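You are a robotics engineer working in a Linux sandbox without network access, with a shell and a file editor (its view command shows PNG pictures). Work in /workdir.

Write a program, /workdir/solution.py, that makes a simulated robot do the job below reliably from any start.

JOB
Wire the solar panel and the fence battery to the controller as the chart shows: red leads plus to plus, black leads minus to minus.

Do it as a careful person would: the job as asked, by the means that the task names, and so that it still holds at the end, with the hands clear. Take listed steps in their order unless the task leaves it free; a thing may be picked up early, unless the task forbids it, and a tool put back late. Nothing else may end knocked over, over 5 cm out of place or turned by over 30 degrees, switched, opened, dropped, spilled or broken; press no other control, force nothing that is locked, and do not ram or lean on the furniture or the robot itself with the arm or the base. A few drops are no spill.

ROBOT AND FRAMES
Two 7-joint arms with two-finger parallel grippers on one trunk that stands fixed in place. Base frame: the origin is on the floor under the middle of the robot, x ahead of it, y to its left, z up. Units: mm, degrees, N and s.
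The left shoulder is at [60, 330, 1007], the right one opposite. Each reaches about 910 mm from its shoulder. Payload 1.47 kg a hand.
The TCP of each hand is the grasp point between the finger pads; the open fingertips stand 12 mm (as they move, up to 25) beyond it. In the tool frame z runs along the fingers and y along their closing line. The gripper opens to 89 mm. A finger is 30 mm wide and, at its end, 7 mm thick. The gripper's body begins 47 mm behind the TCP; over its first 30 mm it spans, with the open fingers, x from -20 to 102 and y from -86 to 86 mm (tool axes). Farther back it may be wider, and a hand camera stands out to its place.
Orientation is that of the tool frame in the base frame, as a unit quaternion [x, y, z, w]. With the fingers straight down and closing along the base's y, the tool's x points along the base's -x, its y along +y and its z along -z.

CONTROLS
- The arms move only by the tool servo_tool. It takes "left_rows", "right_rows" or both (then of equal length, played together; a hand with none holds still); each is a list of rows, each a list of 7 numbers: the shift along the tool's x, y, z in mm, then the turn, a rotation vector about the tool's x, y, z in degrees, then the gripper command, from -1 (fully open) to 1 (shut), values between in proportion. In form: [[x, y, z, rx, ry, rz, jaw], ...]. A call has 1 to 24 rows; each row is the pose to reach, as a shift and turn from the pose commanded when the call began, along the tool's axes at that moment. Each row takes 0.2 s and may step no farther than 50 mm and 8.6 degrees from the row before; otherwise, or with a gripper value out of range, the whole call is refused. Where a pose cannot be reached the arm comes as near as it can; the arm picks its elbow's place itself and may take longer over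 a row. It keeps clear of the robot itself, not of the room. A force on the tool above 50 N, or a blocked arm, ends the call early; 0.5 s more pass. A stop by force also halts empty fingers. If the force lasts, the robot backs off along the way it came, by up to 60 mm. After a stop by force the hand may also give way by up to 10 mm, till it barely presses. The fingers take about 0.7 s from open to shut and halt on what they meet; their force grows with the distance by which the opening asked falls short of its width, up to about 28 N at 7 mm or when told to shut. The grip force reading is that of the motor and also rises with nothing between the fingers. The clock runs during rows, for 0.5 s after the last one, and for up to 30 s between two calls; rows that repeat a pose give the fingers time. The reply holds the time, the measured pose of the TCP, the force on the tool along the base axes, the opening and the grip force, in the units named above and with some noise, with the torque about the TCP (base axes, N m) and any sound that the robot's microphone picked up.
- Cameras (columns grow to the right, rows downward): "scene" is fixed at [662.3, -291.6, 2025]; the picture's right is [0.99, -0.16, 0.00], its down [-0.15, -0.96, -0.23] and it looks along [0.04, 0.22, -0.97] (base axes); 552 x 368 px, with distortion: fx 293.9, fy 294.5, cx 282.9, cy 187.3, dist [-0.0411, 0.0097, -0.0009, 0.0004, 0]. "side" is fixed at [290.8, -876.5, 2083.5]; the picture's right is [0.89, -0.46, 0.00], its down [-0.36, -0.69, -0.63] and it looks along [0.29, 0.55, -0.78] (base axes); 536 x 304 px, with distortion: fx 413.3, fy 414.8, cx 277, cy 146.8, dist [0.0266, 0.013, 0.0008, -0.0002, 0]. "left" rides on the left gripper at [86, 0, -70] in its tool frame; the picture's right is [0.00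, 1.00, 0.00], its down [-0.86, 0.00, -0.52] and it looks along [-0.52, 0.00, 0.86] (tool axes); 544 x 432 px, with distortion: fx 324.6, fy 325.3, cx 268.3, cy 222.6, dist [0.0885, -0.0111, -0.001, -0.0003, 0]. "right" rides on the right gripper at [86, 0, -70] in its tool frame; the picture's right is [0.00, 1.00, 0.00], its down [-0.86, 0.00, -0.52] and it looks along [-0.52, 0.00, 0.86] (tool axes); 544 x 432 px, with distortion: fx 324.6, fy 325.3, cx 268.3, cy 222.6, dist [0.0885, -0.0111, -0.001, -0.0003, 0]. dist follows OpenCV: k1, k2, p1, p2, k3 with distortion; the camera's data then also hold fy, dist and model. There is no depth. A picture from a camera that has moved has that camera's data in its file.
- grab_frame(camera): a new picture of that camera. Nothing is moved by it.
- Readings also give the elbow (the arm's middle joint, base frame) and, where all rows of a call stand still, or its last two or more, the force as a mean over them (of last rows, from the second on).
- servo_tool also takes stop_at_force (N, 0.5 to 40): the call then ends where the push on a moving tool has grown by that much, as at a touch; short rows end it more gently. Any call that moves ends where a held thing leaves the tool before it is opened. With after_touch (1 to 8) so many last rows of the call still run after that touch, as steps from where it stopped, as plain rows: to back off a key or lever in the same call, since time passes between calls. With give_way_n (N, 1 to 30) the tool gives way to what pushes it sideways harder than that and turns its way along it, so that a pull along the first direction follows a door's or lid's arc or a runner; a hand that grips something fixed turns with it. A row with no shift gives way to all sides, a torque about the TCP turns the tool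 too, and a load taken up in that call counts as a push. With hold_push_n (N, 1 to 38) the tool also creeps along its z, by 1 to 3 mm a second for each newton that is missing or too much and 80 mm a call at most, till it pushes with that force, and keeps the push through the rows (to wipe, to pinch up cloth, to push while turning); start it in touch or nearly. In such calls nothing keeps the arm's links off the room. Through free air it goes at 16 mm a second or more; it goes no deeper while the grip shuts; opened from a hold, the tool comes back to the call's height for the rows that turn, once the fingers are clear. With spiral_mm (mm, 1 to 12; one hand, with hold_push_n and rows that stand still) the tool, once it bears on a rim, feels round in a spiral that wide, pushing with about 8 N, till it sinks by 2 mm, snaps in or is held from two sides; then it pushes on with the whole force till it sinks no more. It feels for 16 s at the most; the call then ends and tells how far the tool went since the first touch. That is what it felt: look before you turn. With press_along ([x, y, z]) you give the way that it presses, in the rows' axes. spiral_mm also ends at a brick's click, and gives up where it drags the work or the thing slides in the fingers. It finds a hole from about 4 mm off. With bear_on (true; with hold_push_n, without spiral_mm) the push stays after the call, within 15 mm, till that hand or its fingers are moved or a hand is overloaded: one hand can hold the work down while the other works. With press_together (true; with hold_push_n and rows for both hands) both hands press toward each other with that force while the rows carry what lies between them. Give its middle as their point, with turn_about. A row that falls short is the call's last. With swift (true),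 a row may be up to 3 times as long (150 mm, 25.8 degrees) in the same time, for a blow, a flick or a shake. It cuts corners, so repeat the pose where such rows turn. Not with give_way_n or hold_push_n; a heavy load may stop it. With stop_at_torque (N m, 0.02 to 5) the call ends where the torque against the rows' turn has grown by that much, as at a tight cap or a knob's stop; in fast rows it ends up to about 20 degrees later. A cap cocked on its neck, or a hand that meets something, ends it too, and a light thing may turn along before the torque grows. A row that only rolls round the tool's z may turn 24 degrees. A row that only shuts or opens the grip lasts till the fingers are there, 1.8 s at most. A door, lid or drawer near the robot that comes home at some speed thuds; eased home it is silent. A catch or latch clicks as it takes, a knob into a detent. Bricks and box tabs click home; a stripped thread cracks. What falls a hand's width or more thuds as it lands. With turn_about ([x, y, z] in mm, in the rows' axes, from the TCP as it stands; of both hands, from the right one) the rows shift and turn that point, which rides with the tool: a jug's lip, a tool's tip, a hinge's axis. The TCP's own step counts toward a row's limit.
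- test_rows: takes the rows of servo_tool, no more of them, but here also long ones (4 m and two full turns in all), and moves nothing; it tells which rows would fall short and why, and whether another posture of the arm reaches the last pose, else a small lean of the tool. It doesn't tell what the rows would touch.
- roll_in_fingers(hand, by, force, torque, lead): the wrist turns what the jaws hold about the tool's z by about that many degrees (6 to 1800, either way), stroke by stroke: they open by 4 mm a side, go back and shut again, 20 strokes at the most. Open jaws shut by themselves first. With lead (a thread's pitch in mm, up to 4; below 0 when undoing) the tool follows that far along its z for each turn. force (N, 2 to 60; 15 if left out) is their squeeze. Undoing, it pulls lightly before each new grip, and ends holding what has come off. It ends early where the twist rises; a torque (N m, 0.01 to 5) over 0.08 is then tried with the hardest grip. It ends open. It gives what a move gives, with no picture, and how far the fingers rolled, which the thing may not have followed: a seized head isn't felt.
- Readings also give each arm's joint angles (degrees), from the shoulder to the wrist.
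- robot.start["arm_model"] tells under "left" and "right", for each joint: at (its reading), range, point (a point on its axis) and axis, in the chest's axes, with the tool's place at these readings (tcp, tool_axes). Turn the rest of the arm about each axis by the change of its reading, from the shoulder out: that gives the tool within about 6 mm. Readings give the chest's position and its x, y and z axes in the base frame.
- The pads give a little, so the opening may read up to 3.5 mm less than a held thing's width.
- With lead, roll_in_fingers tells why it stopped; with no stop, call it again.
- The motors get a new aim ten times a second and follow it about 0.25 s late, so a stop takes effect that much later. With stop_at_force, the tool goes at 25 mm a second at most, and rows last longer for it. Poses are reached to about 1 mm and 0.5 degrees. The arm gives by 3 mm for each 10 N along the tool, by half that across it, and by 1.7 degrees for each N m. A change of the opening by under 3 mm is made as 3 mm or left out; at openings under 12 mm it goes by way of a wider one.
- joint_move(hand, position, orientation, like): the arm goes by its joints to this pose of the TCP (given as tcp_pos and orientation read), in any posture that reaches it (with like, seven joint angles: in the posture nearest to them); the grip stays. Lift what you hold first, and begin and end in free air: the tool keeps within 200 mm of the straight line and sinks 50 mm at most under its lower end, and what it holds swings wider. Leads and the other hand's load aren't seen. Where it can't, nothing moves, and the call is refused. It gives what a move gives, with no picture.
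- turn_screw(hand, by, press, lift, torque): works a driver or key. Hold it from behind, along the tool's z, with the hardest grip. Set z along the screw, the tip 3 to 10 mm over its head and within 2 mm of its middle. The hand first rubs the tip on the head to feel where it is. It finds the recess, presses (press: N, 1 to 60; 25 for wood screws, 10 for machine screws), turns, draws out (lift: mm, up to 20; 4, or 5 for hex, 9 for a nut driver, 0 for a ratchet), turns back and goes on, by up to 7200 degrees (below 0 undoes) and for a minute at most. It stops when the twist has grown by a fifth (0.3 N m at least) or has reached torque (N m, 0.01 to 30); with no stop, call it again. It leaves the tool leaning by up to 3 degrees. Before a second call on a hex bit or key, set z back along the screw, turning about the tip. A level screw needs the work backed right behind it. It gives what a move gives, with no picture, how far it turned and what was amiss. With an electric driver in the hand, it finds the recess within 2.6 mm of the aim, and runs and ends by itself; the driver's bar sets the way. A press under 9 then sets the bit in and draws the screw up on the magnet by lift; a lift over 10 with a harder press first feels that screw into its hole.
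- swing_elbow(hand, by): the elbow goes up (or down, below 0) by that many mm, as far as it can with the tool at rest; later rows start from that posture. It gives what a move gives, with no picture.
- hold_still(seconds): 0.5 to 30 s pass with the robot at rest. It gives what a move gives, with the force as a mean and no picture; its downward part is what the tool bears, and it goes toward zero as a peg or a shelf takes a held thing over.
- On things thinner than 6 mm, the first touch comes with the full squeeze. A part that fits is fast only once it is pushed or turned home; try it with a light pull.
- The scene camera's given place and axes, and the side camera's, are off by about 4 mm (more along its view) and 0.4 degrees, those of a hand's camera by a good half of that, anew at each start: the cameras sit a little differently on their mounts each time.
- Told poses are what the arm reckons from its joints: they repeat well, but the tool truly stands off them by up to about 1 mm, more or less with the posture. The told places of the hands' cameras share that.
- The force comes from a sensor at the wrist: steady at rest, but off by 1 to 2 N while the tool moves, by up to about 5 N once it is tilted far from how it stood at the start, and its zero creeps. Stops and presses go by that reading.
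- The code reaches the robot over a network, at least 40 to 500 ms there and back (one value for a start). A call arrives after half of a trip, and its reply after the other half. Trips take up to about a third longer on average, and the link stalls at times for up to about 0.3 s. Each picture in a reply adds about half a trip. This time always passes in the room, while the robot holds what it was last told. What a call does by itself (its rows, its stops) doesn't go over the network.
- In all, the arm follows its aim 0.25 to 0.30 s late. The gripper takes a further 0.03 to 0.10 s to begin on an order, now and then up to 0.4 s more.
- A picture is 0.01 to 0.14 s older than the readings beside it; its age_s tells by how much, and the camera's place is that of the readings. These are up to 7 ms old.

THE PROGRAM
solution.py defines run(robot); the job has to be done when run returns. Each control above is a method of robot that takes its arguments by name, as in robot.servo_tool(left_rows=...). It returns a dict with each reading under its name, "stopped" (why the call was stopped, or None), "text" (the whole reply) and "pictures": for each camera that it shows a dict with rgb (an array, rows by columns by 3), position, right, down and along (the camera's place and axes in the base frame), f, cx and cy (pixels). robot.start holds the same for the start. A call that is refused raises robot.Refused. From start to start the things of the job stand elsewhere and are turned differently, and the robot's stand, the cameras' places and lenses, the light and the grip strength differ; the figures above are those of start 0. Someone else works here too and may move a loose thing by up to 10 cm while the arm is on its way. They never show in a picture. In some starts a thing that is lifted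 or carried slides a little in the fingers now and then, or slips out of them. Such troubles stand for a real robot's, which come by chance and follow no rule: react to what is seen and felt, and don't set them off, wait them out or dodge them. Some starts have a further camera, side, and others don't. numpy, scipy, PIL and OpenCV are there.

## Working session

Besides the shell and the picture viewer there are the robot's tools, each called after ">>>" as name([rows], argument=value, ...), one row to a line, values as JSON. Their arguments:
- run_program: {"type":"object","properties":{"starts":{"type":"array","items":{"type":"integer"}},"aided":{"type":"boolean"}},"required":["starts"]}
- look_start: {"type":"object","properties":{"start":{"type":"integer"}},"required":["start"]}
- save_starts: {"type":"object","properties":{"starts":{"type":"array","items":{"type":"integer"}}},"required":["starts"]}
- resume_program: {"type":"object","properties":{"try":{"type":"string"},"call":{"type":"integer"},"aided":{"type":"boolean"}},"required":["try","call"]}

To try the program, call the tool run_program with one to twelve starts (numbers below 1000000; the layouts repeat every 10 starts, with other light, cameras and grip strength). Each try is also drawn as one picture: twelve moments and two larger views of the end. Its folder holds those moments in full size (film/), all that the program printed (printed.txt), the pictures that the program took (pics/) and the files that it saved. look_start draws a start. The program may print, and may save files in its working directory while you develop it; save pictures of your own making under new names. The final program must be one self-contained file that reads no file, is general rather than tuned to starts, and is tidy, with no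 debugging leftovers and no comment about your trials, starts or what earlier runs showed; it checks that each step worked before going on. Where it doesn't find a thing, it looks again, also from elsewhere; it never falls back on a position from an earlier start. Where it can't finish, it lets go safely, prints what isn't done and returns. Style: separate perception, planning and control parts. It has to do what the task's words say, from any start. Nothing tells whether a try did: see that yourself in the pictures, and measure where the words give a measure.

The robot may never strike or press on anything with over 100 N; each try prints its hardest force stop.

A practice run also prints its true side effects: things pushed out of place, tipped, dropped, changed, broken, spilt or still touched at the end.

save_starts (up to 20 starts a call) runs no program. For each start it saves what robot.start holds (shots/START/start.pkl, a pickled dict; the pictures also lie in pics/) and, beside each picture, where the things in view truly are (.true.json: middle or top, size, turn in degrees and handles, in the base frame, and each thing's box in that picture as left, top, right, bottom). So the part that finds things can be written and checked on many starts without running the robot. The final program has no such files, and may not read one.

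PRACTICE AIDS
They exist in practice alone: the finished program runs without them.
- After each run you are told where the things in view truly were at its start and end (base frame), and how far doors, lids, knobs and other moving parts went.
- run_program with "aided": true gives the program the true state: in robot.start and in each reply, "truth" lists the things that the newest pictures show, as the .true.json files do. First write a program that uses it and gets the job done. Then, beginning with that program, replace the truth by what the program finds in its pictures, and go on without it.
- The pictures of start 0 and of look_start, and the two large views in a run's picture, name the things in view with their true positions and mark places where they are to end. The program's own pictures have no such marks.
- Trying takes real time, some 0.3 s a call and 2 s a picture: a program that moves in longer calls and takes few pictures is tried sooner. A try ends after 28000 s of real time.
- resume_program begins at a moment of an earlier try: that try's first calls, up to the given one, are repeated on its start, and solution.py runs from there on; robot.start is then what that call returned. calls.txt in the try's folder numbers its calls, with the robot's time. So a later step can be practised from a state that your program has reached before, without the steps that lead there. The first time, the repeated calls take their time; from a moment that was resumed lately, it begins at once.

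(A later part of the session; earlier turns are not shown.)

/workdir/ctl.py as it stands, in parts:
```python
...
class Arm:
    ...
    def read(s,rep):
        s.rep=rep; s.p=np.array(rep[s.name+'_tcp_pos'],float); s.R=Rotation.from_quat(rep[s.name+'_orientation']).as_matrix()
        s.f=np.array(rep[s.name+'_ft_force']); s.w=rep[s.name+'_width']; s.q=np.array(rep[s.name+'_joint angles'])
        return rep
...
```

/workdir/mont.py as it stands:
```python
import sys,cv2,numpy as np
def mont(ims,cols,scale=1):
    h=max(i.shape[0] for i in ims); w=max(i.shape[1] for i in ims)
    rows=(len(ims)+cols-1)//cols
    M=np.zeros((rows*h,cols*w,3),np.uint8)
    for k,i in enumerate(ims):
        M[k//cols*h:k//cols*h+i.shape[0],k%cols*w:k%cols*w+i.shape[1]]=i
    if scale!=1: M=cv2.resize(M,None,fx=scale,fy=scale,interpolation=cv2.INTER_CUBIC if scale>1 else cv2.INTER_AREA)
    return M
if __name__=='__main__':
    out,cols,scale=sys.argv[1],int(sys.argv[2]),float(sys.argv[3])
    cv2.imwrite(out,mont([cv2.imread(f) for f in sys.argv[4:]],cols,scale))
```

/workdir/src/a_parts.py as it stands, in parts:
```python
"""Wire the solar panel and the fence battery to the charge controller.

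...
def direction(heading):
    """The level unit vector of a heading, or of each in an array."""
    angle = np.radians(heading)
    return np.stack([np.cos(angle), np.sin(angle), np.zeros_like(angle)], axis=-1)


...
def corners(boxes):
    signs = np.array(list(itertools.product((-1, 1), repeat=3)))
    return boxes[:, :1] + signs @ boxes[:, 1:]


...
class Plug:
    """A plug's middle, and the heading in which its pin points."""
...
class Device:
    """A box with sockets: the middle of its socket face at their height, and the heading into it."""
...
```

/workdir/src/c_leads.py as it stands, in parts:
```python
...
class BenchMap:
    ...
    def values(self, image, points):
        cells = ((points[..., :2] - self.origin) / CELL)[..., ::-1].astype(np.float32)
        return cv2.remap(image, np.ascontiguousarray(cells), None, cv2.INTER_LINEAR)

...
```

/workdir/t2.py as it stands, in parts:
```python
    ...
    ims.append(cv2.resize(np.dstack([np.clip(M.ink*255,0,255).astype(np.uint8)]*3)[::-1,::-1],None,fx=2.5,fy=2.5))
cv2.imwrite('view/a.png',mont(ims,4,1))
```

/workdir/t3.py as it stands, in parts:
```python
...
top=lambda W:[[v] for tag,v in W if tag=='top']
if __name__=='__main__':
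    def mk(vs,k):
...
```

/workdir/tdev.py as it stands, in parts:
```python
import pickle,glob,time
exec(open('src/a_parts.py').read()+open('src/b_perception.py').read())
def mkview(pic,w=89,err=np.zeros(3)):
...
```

```bash
cd /workdir; cat > layouts.py <<'E'
import json,glob,pickle
exec(open('src/a_parts.py').read())
def truth(k):
    out={}
    for f in sum([glob.glob('shots/%d/pics/*.true.json'%(k+10*j)) for j in range(4)],[]):
        for t in json.load(open(f))['things']:
            out[(t['name'],tuple(np.round(np.array(t['centre'])/25)))]=t
    res=[]
    for t in out.values():
        if not any(t['name']==r['name'] and np.linalg.norm(np.array(t['centre'])-r['centre'])<20 for r in res): res.append(t)
    return res
class Canvas:
    def __init__(s,sc=0.6):
        s.sc=sc; s.im=np.full((int(560*sc),int(1250*sc),3),255,np.uint8); s.line([[520,-560],[520,650]],(180,180,180))
    def px(s,P): 
        P=np.array(P,float); return np.stack([(660-P[...,1])*s.sc,(1000-P[...,0])*s.sc],-1).round().astype(np.int32)
    def line(s,P,c,t=1,closed=False): cv2.polylines(s.im,[s.px(P)],closed,c,t,cv2.LINE_AA)
    def boxes(s,B,c,t=1):
        for o in corners(B): cv2.polylines(s.im,[cv2.convexHull(s.px(o))],True,c,t,cv2.LINE_AA)
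    def text(s,t): cv2.putText(s.im,t,(5,20),0,0.6,(0,0,0),1,cv2.LINE_AA)
if __name__=='__main__':
    from mont import mont
    ims=[]
    for k in range(10):
        c=Canvas(); c.text(str(k))
        for d in (Device('controller',np.array([700,40,778.]),0),Device('panel',np.array([700,243,778.]),0)): c.boxes(d.boxes,(0,120,0))
        for t in truth(k):
            col=(0,0,255) if 'red' in t['name'] else (0,0,0)
            if 'batt' in t['name']:
                h=t['yaw']+90; c.boxes(Device('battery',np.array([*t['centre'][:2],778])-47.5*direction(h),h).boxes,(0,150,200),2)
            elif 'plug' in t['name']: c.boxes(Plug(np.array(t['centre']),t['yaw']+90).boxes,col)
            else: c.line(t['corners'],col,1,True)
        ims.append(c.im)
    cv2.imwrite('view/a.png',mont(ims,2))
E
python layouts.py
```

```text
(no output)
```

View /workdir/view/a.png

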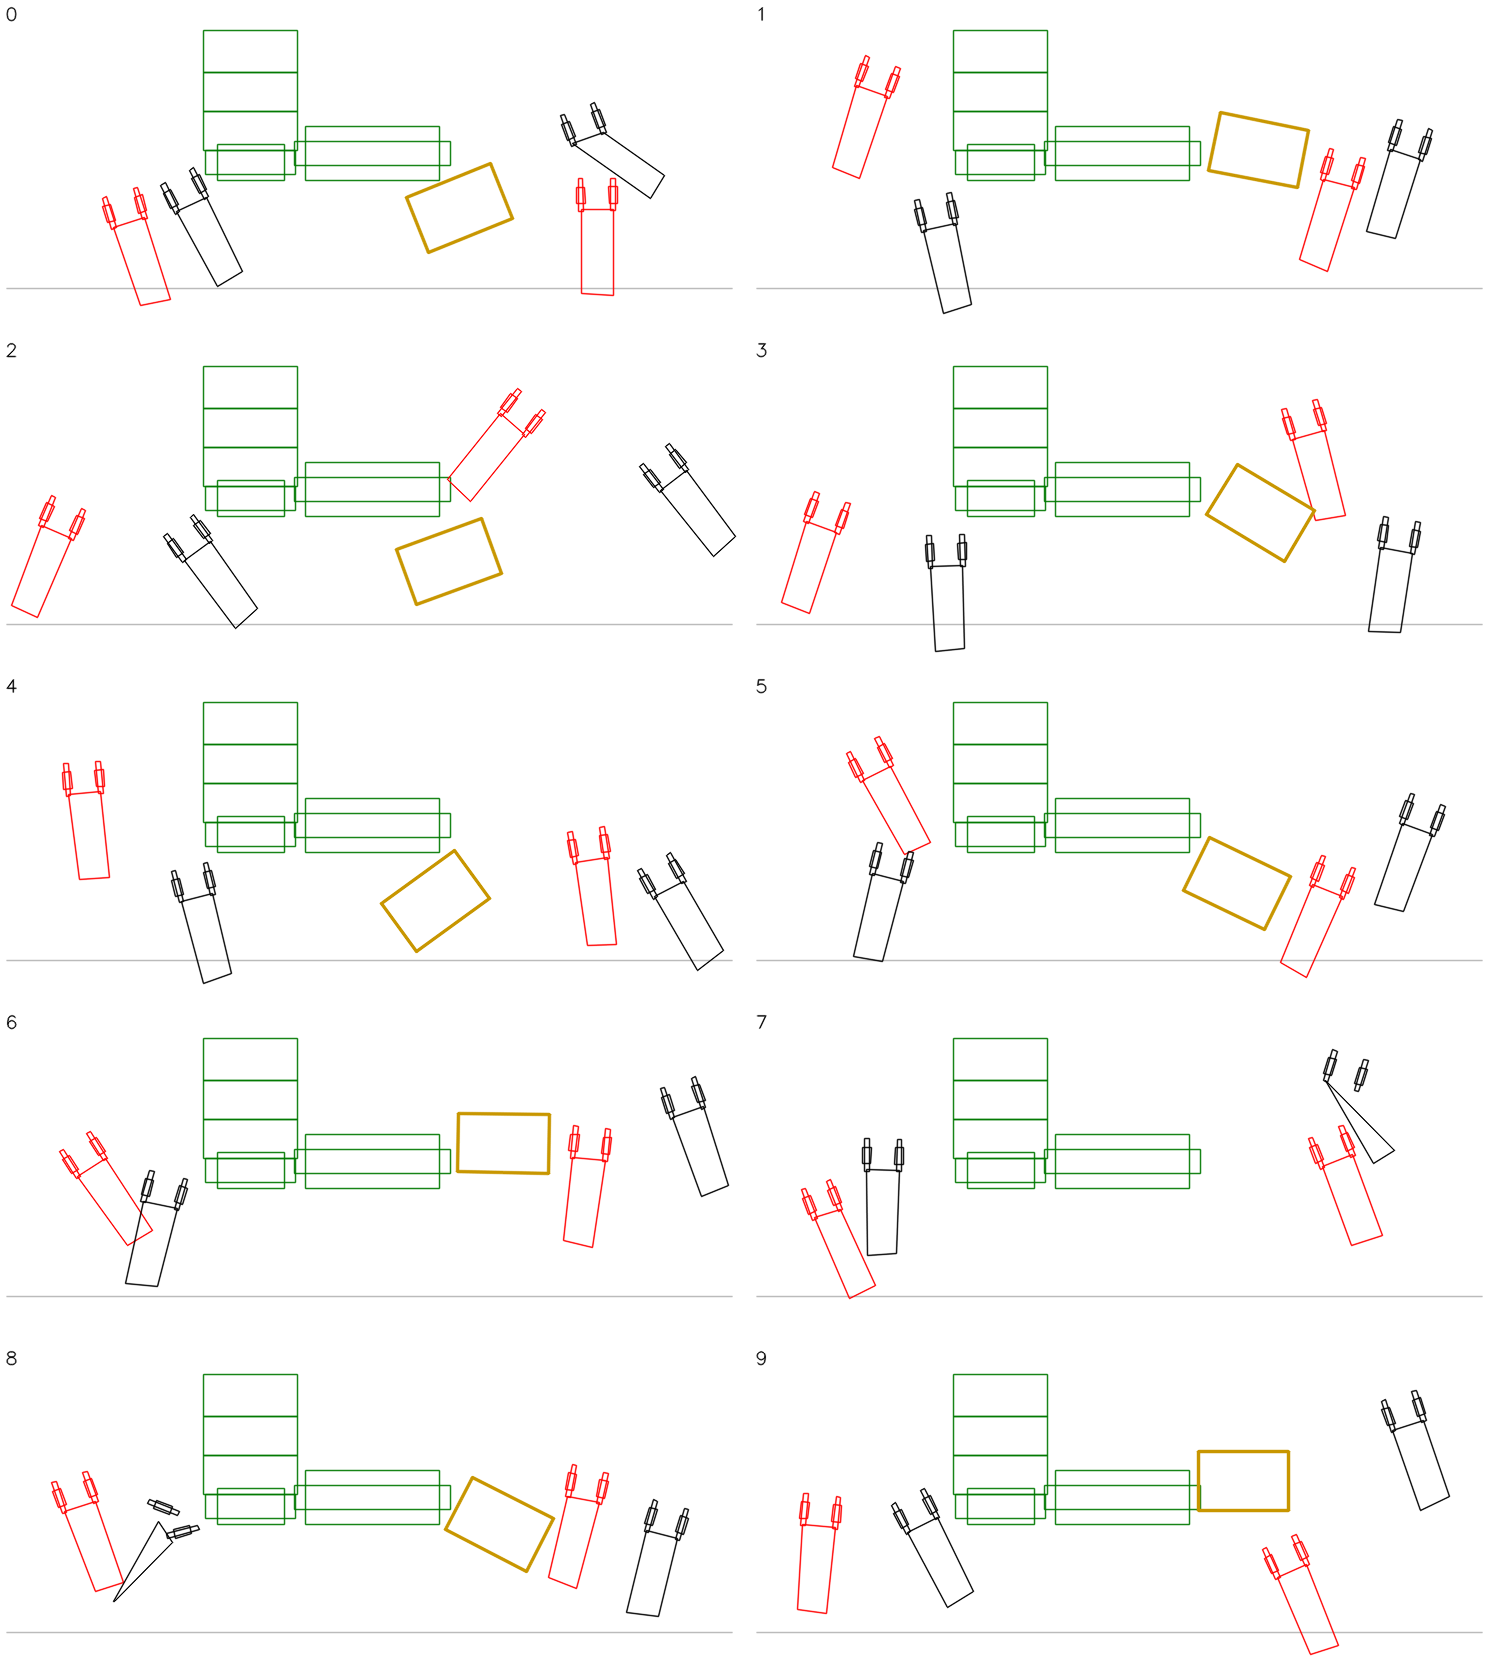

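```bash
cd /workdir; cat > t5.py <<'E'
import pickle,cv2,numpy as np
from mont import mont
ims=[]
for d in ('runs/010_start1','runs/012_start9'):
    for tag,cam,p,r in pickle.load(open(d+'/log.pkl','rb')):
        if tag=='near': ims.append(cv2.cvtColor(p['rgb'],cv2.COLOR_RGB2BGR)[0:300,170:370])
print(len(ims)); cv2.imwrite('view/a.png',mont(ims,5,1.6))
E
python t5.py
```

```text
12
```

View /workdir/view/a.png

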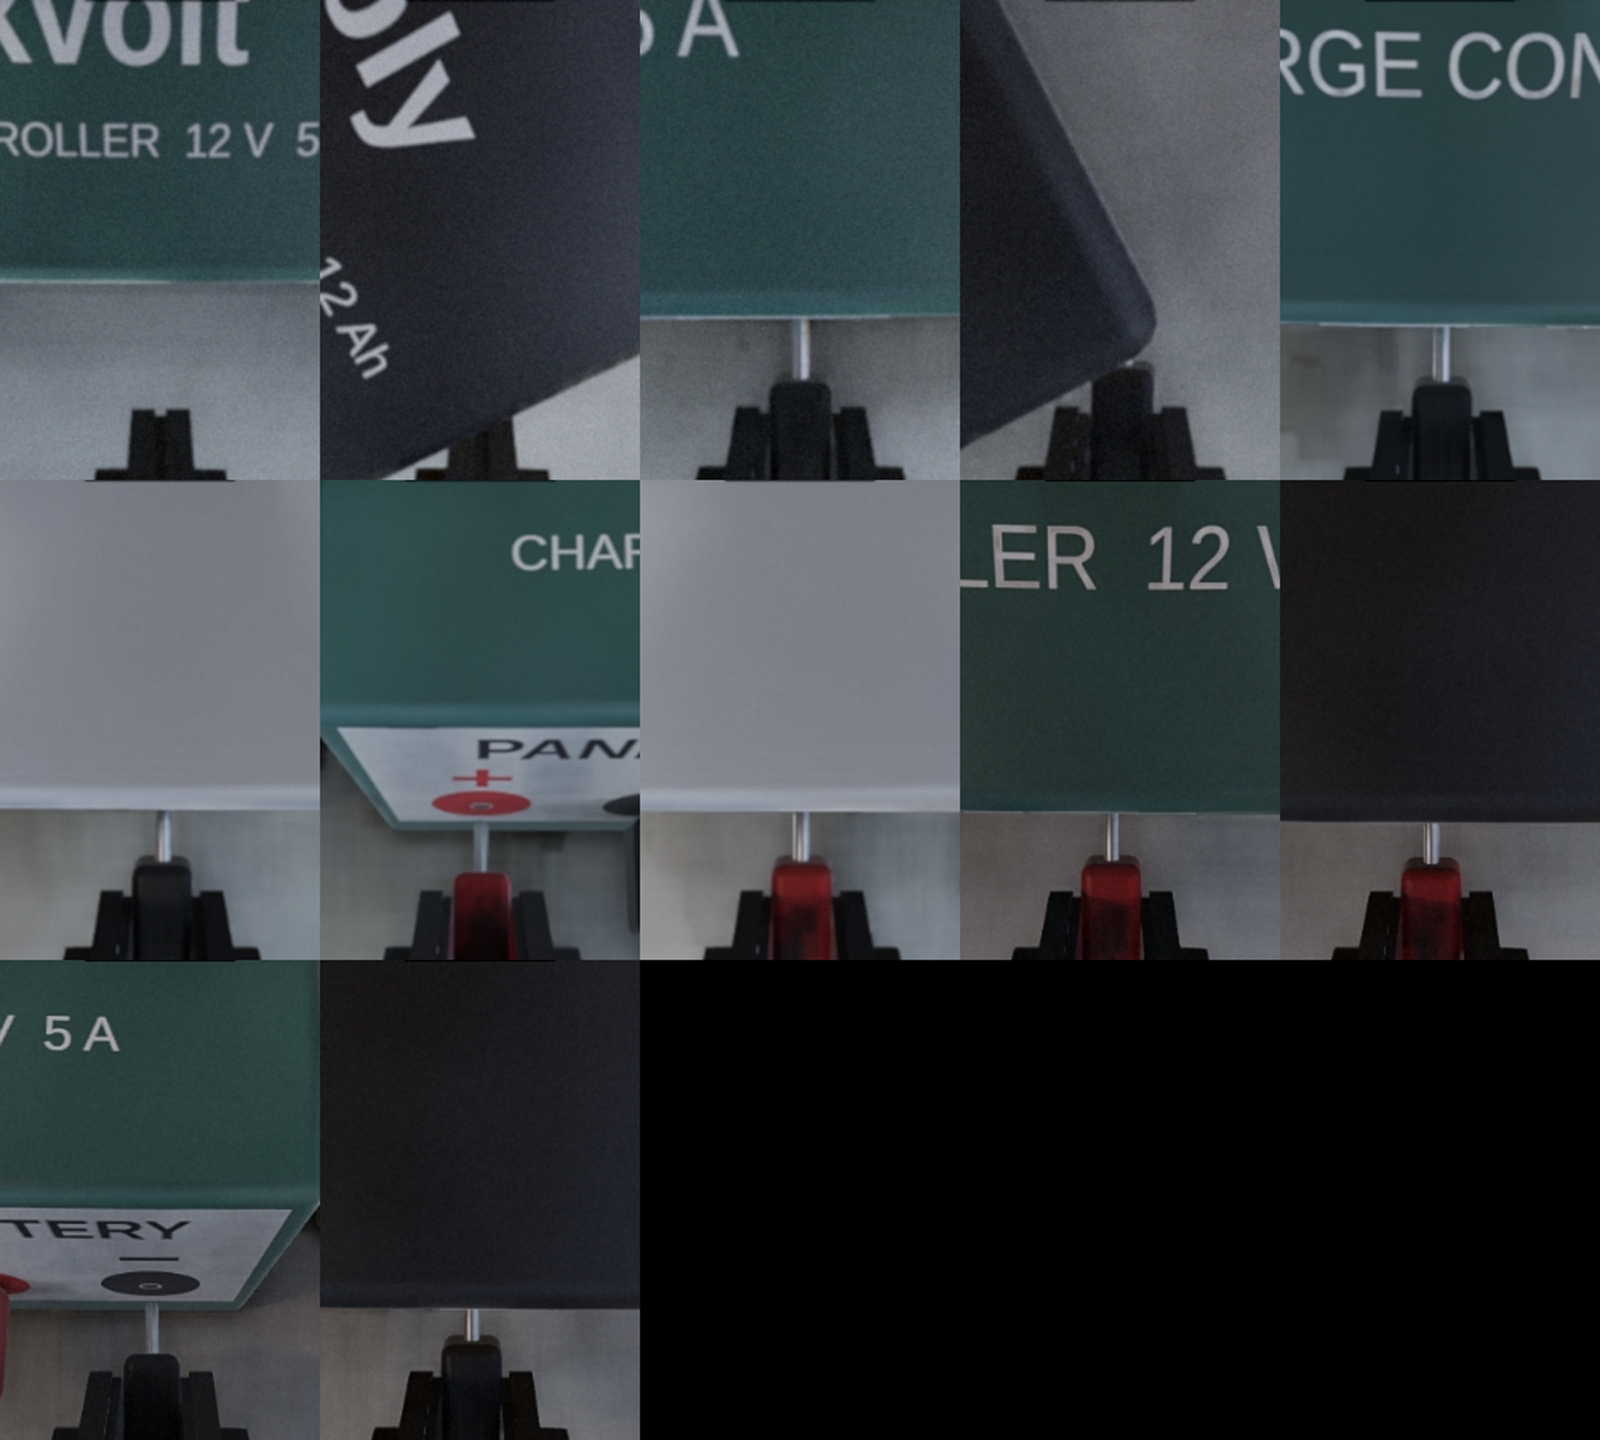

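```bash
cd /workdir; grep -E "probe|push|pull|spiral|shut|second" runs/012_start9/printed.txt | sed -e 's/ q \[[^]]*\]//' -e 's/ t [0-9.]* p \[[^]]*\]//' | cut -c1-150 | head -50; sed -n 1,6p runs/012_start9/calls.txt | cut -c1-250
```

```text
shut f [ 0.3 -0.7  0.3] w 14.1 |  []
probe 5.6 f [-2.7  0.9  0.4] w 14.1 |  []
   push 6.6 f [-4.4  0.7  1.1] w 14.1 |  []
   push 7.5 f [-7.9 -0.9  2.1] w 14.1 |  []
   push 8.4 f [-11.1  -2.5   3.2] w 14.1 |  []
   push 8.9 f [-13.3  -2.7   3.8] w 14.1 |  []
   push 13.0 f [-9.  -0.4  2.1] w 14.1 |  ['heard: snap']
pull f [-0.7  2.6 -0.9] w 14.1 |  []
second [([628.0, -175.0, 747.0], -49.0, 90)]
shut f [-0.6 -0.2  0.1] w 14.1 |  []
probe 5.7 f [-2.9 -0.3 -0.9] w 14.1 |  []
   push 6.5 f [-5.4 -0.6 -0.3] w 14.1 |  []
   push 9.4 f [-4.2 -0.4 -0.7] w 14.1 |  []
   push 10.4 f [-6.7 -1.2  0.1] w 14.1 |  []
   push 10.8 f [-9.4 -1.4  1. ] w 14.1 |  []
   push 11.7 f [-12.5  -2.5   2.8] w 14.1 |  []
   push 16.9 f [-7.  -1.4  1.3] w 14.1 |  ['heard: snap']
pull f [ 2.1  0.7 -2.2] w 14.1 |  []
shut f [-0.2 -0.7  1.1] w 14.1 |  []
probe 5.2 f [-5.1 -0.9 -0.1] w 14.1 |  []
   push 7.9 f [-3.8 -1.1 -0.2] w 14.1 |  []
   push 8.4 f [-6.9 -1.9  0.6] w 14.1 |  []
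   push 9.3 f [-9.6 -2.7  1.6] w 14.1 |  []
   push 10.0 f [-12.4  -2.7   2.2] w 14.1 |  []
   push 13.7 f [-9.5 -1.3  1.7] w 14.1 |  ['heard: snap']
pull f [-0.6  0.3 -2.5] w 14.1 |  []
second [([601.0, -232.0, 747.0], -60.0, 90)]
shut f [-0.2 -0.3  0.1] w 14.1 |  []
probe 5.3 f [-4.4  1.2 -0.2] w 14.1 |  []
   push 6.1 f [-6.2  0.8  0.4] w 14.1 |  []
   push 8.8 f [-4.6  1.5  0. ] w 14.1 |  []
   push 9.5 f [-7.3  0.9  1.1] w 14.1 |  []
   push 10.7 f [-11.8   0.7   2.7] w 14.1 |  []
   push 11.6 f [-15.4   0.2   3.8] w 14.1 |  []
   push 15.5 f [-10.2   0.6   1.9] w 14.1 |  ['heard: snap']
pull f [ 1.8  1.7 -2.6] w 14.1 |  []
1 3.4 s joint_move
2 6.8 s joint_move
3 7.8 s servo_tool
4 11.0 s servo_tool
5 11.2 s grab_frame
6 13.0 s servo_tool
```

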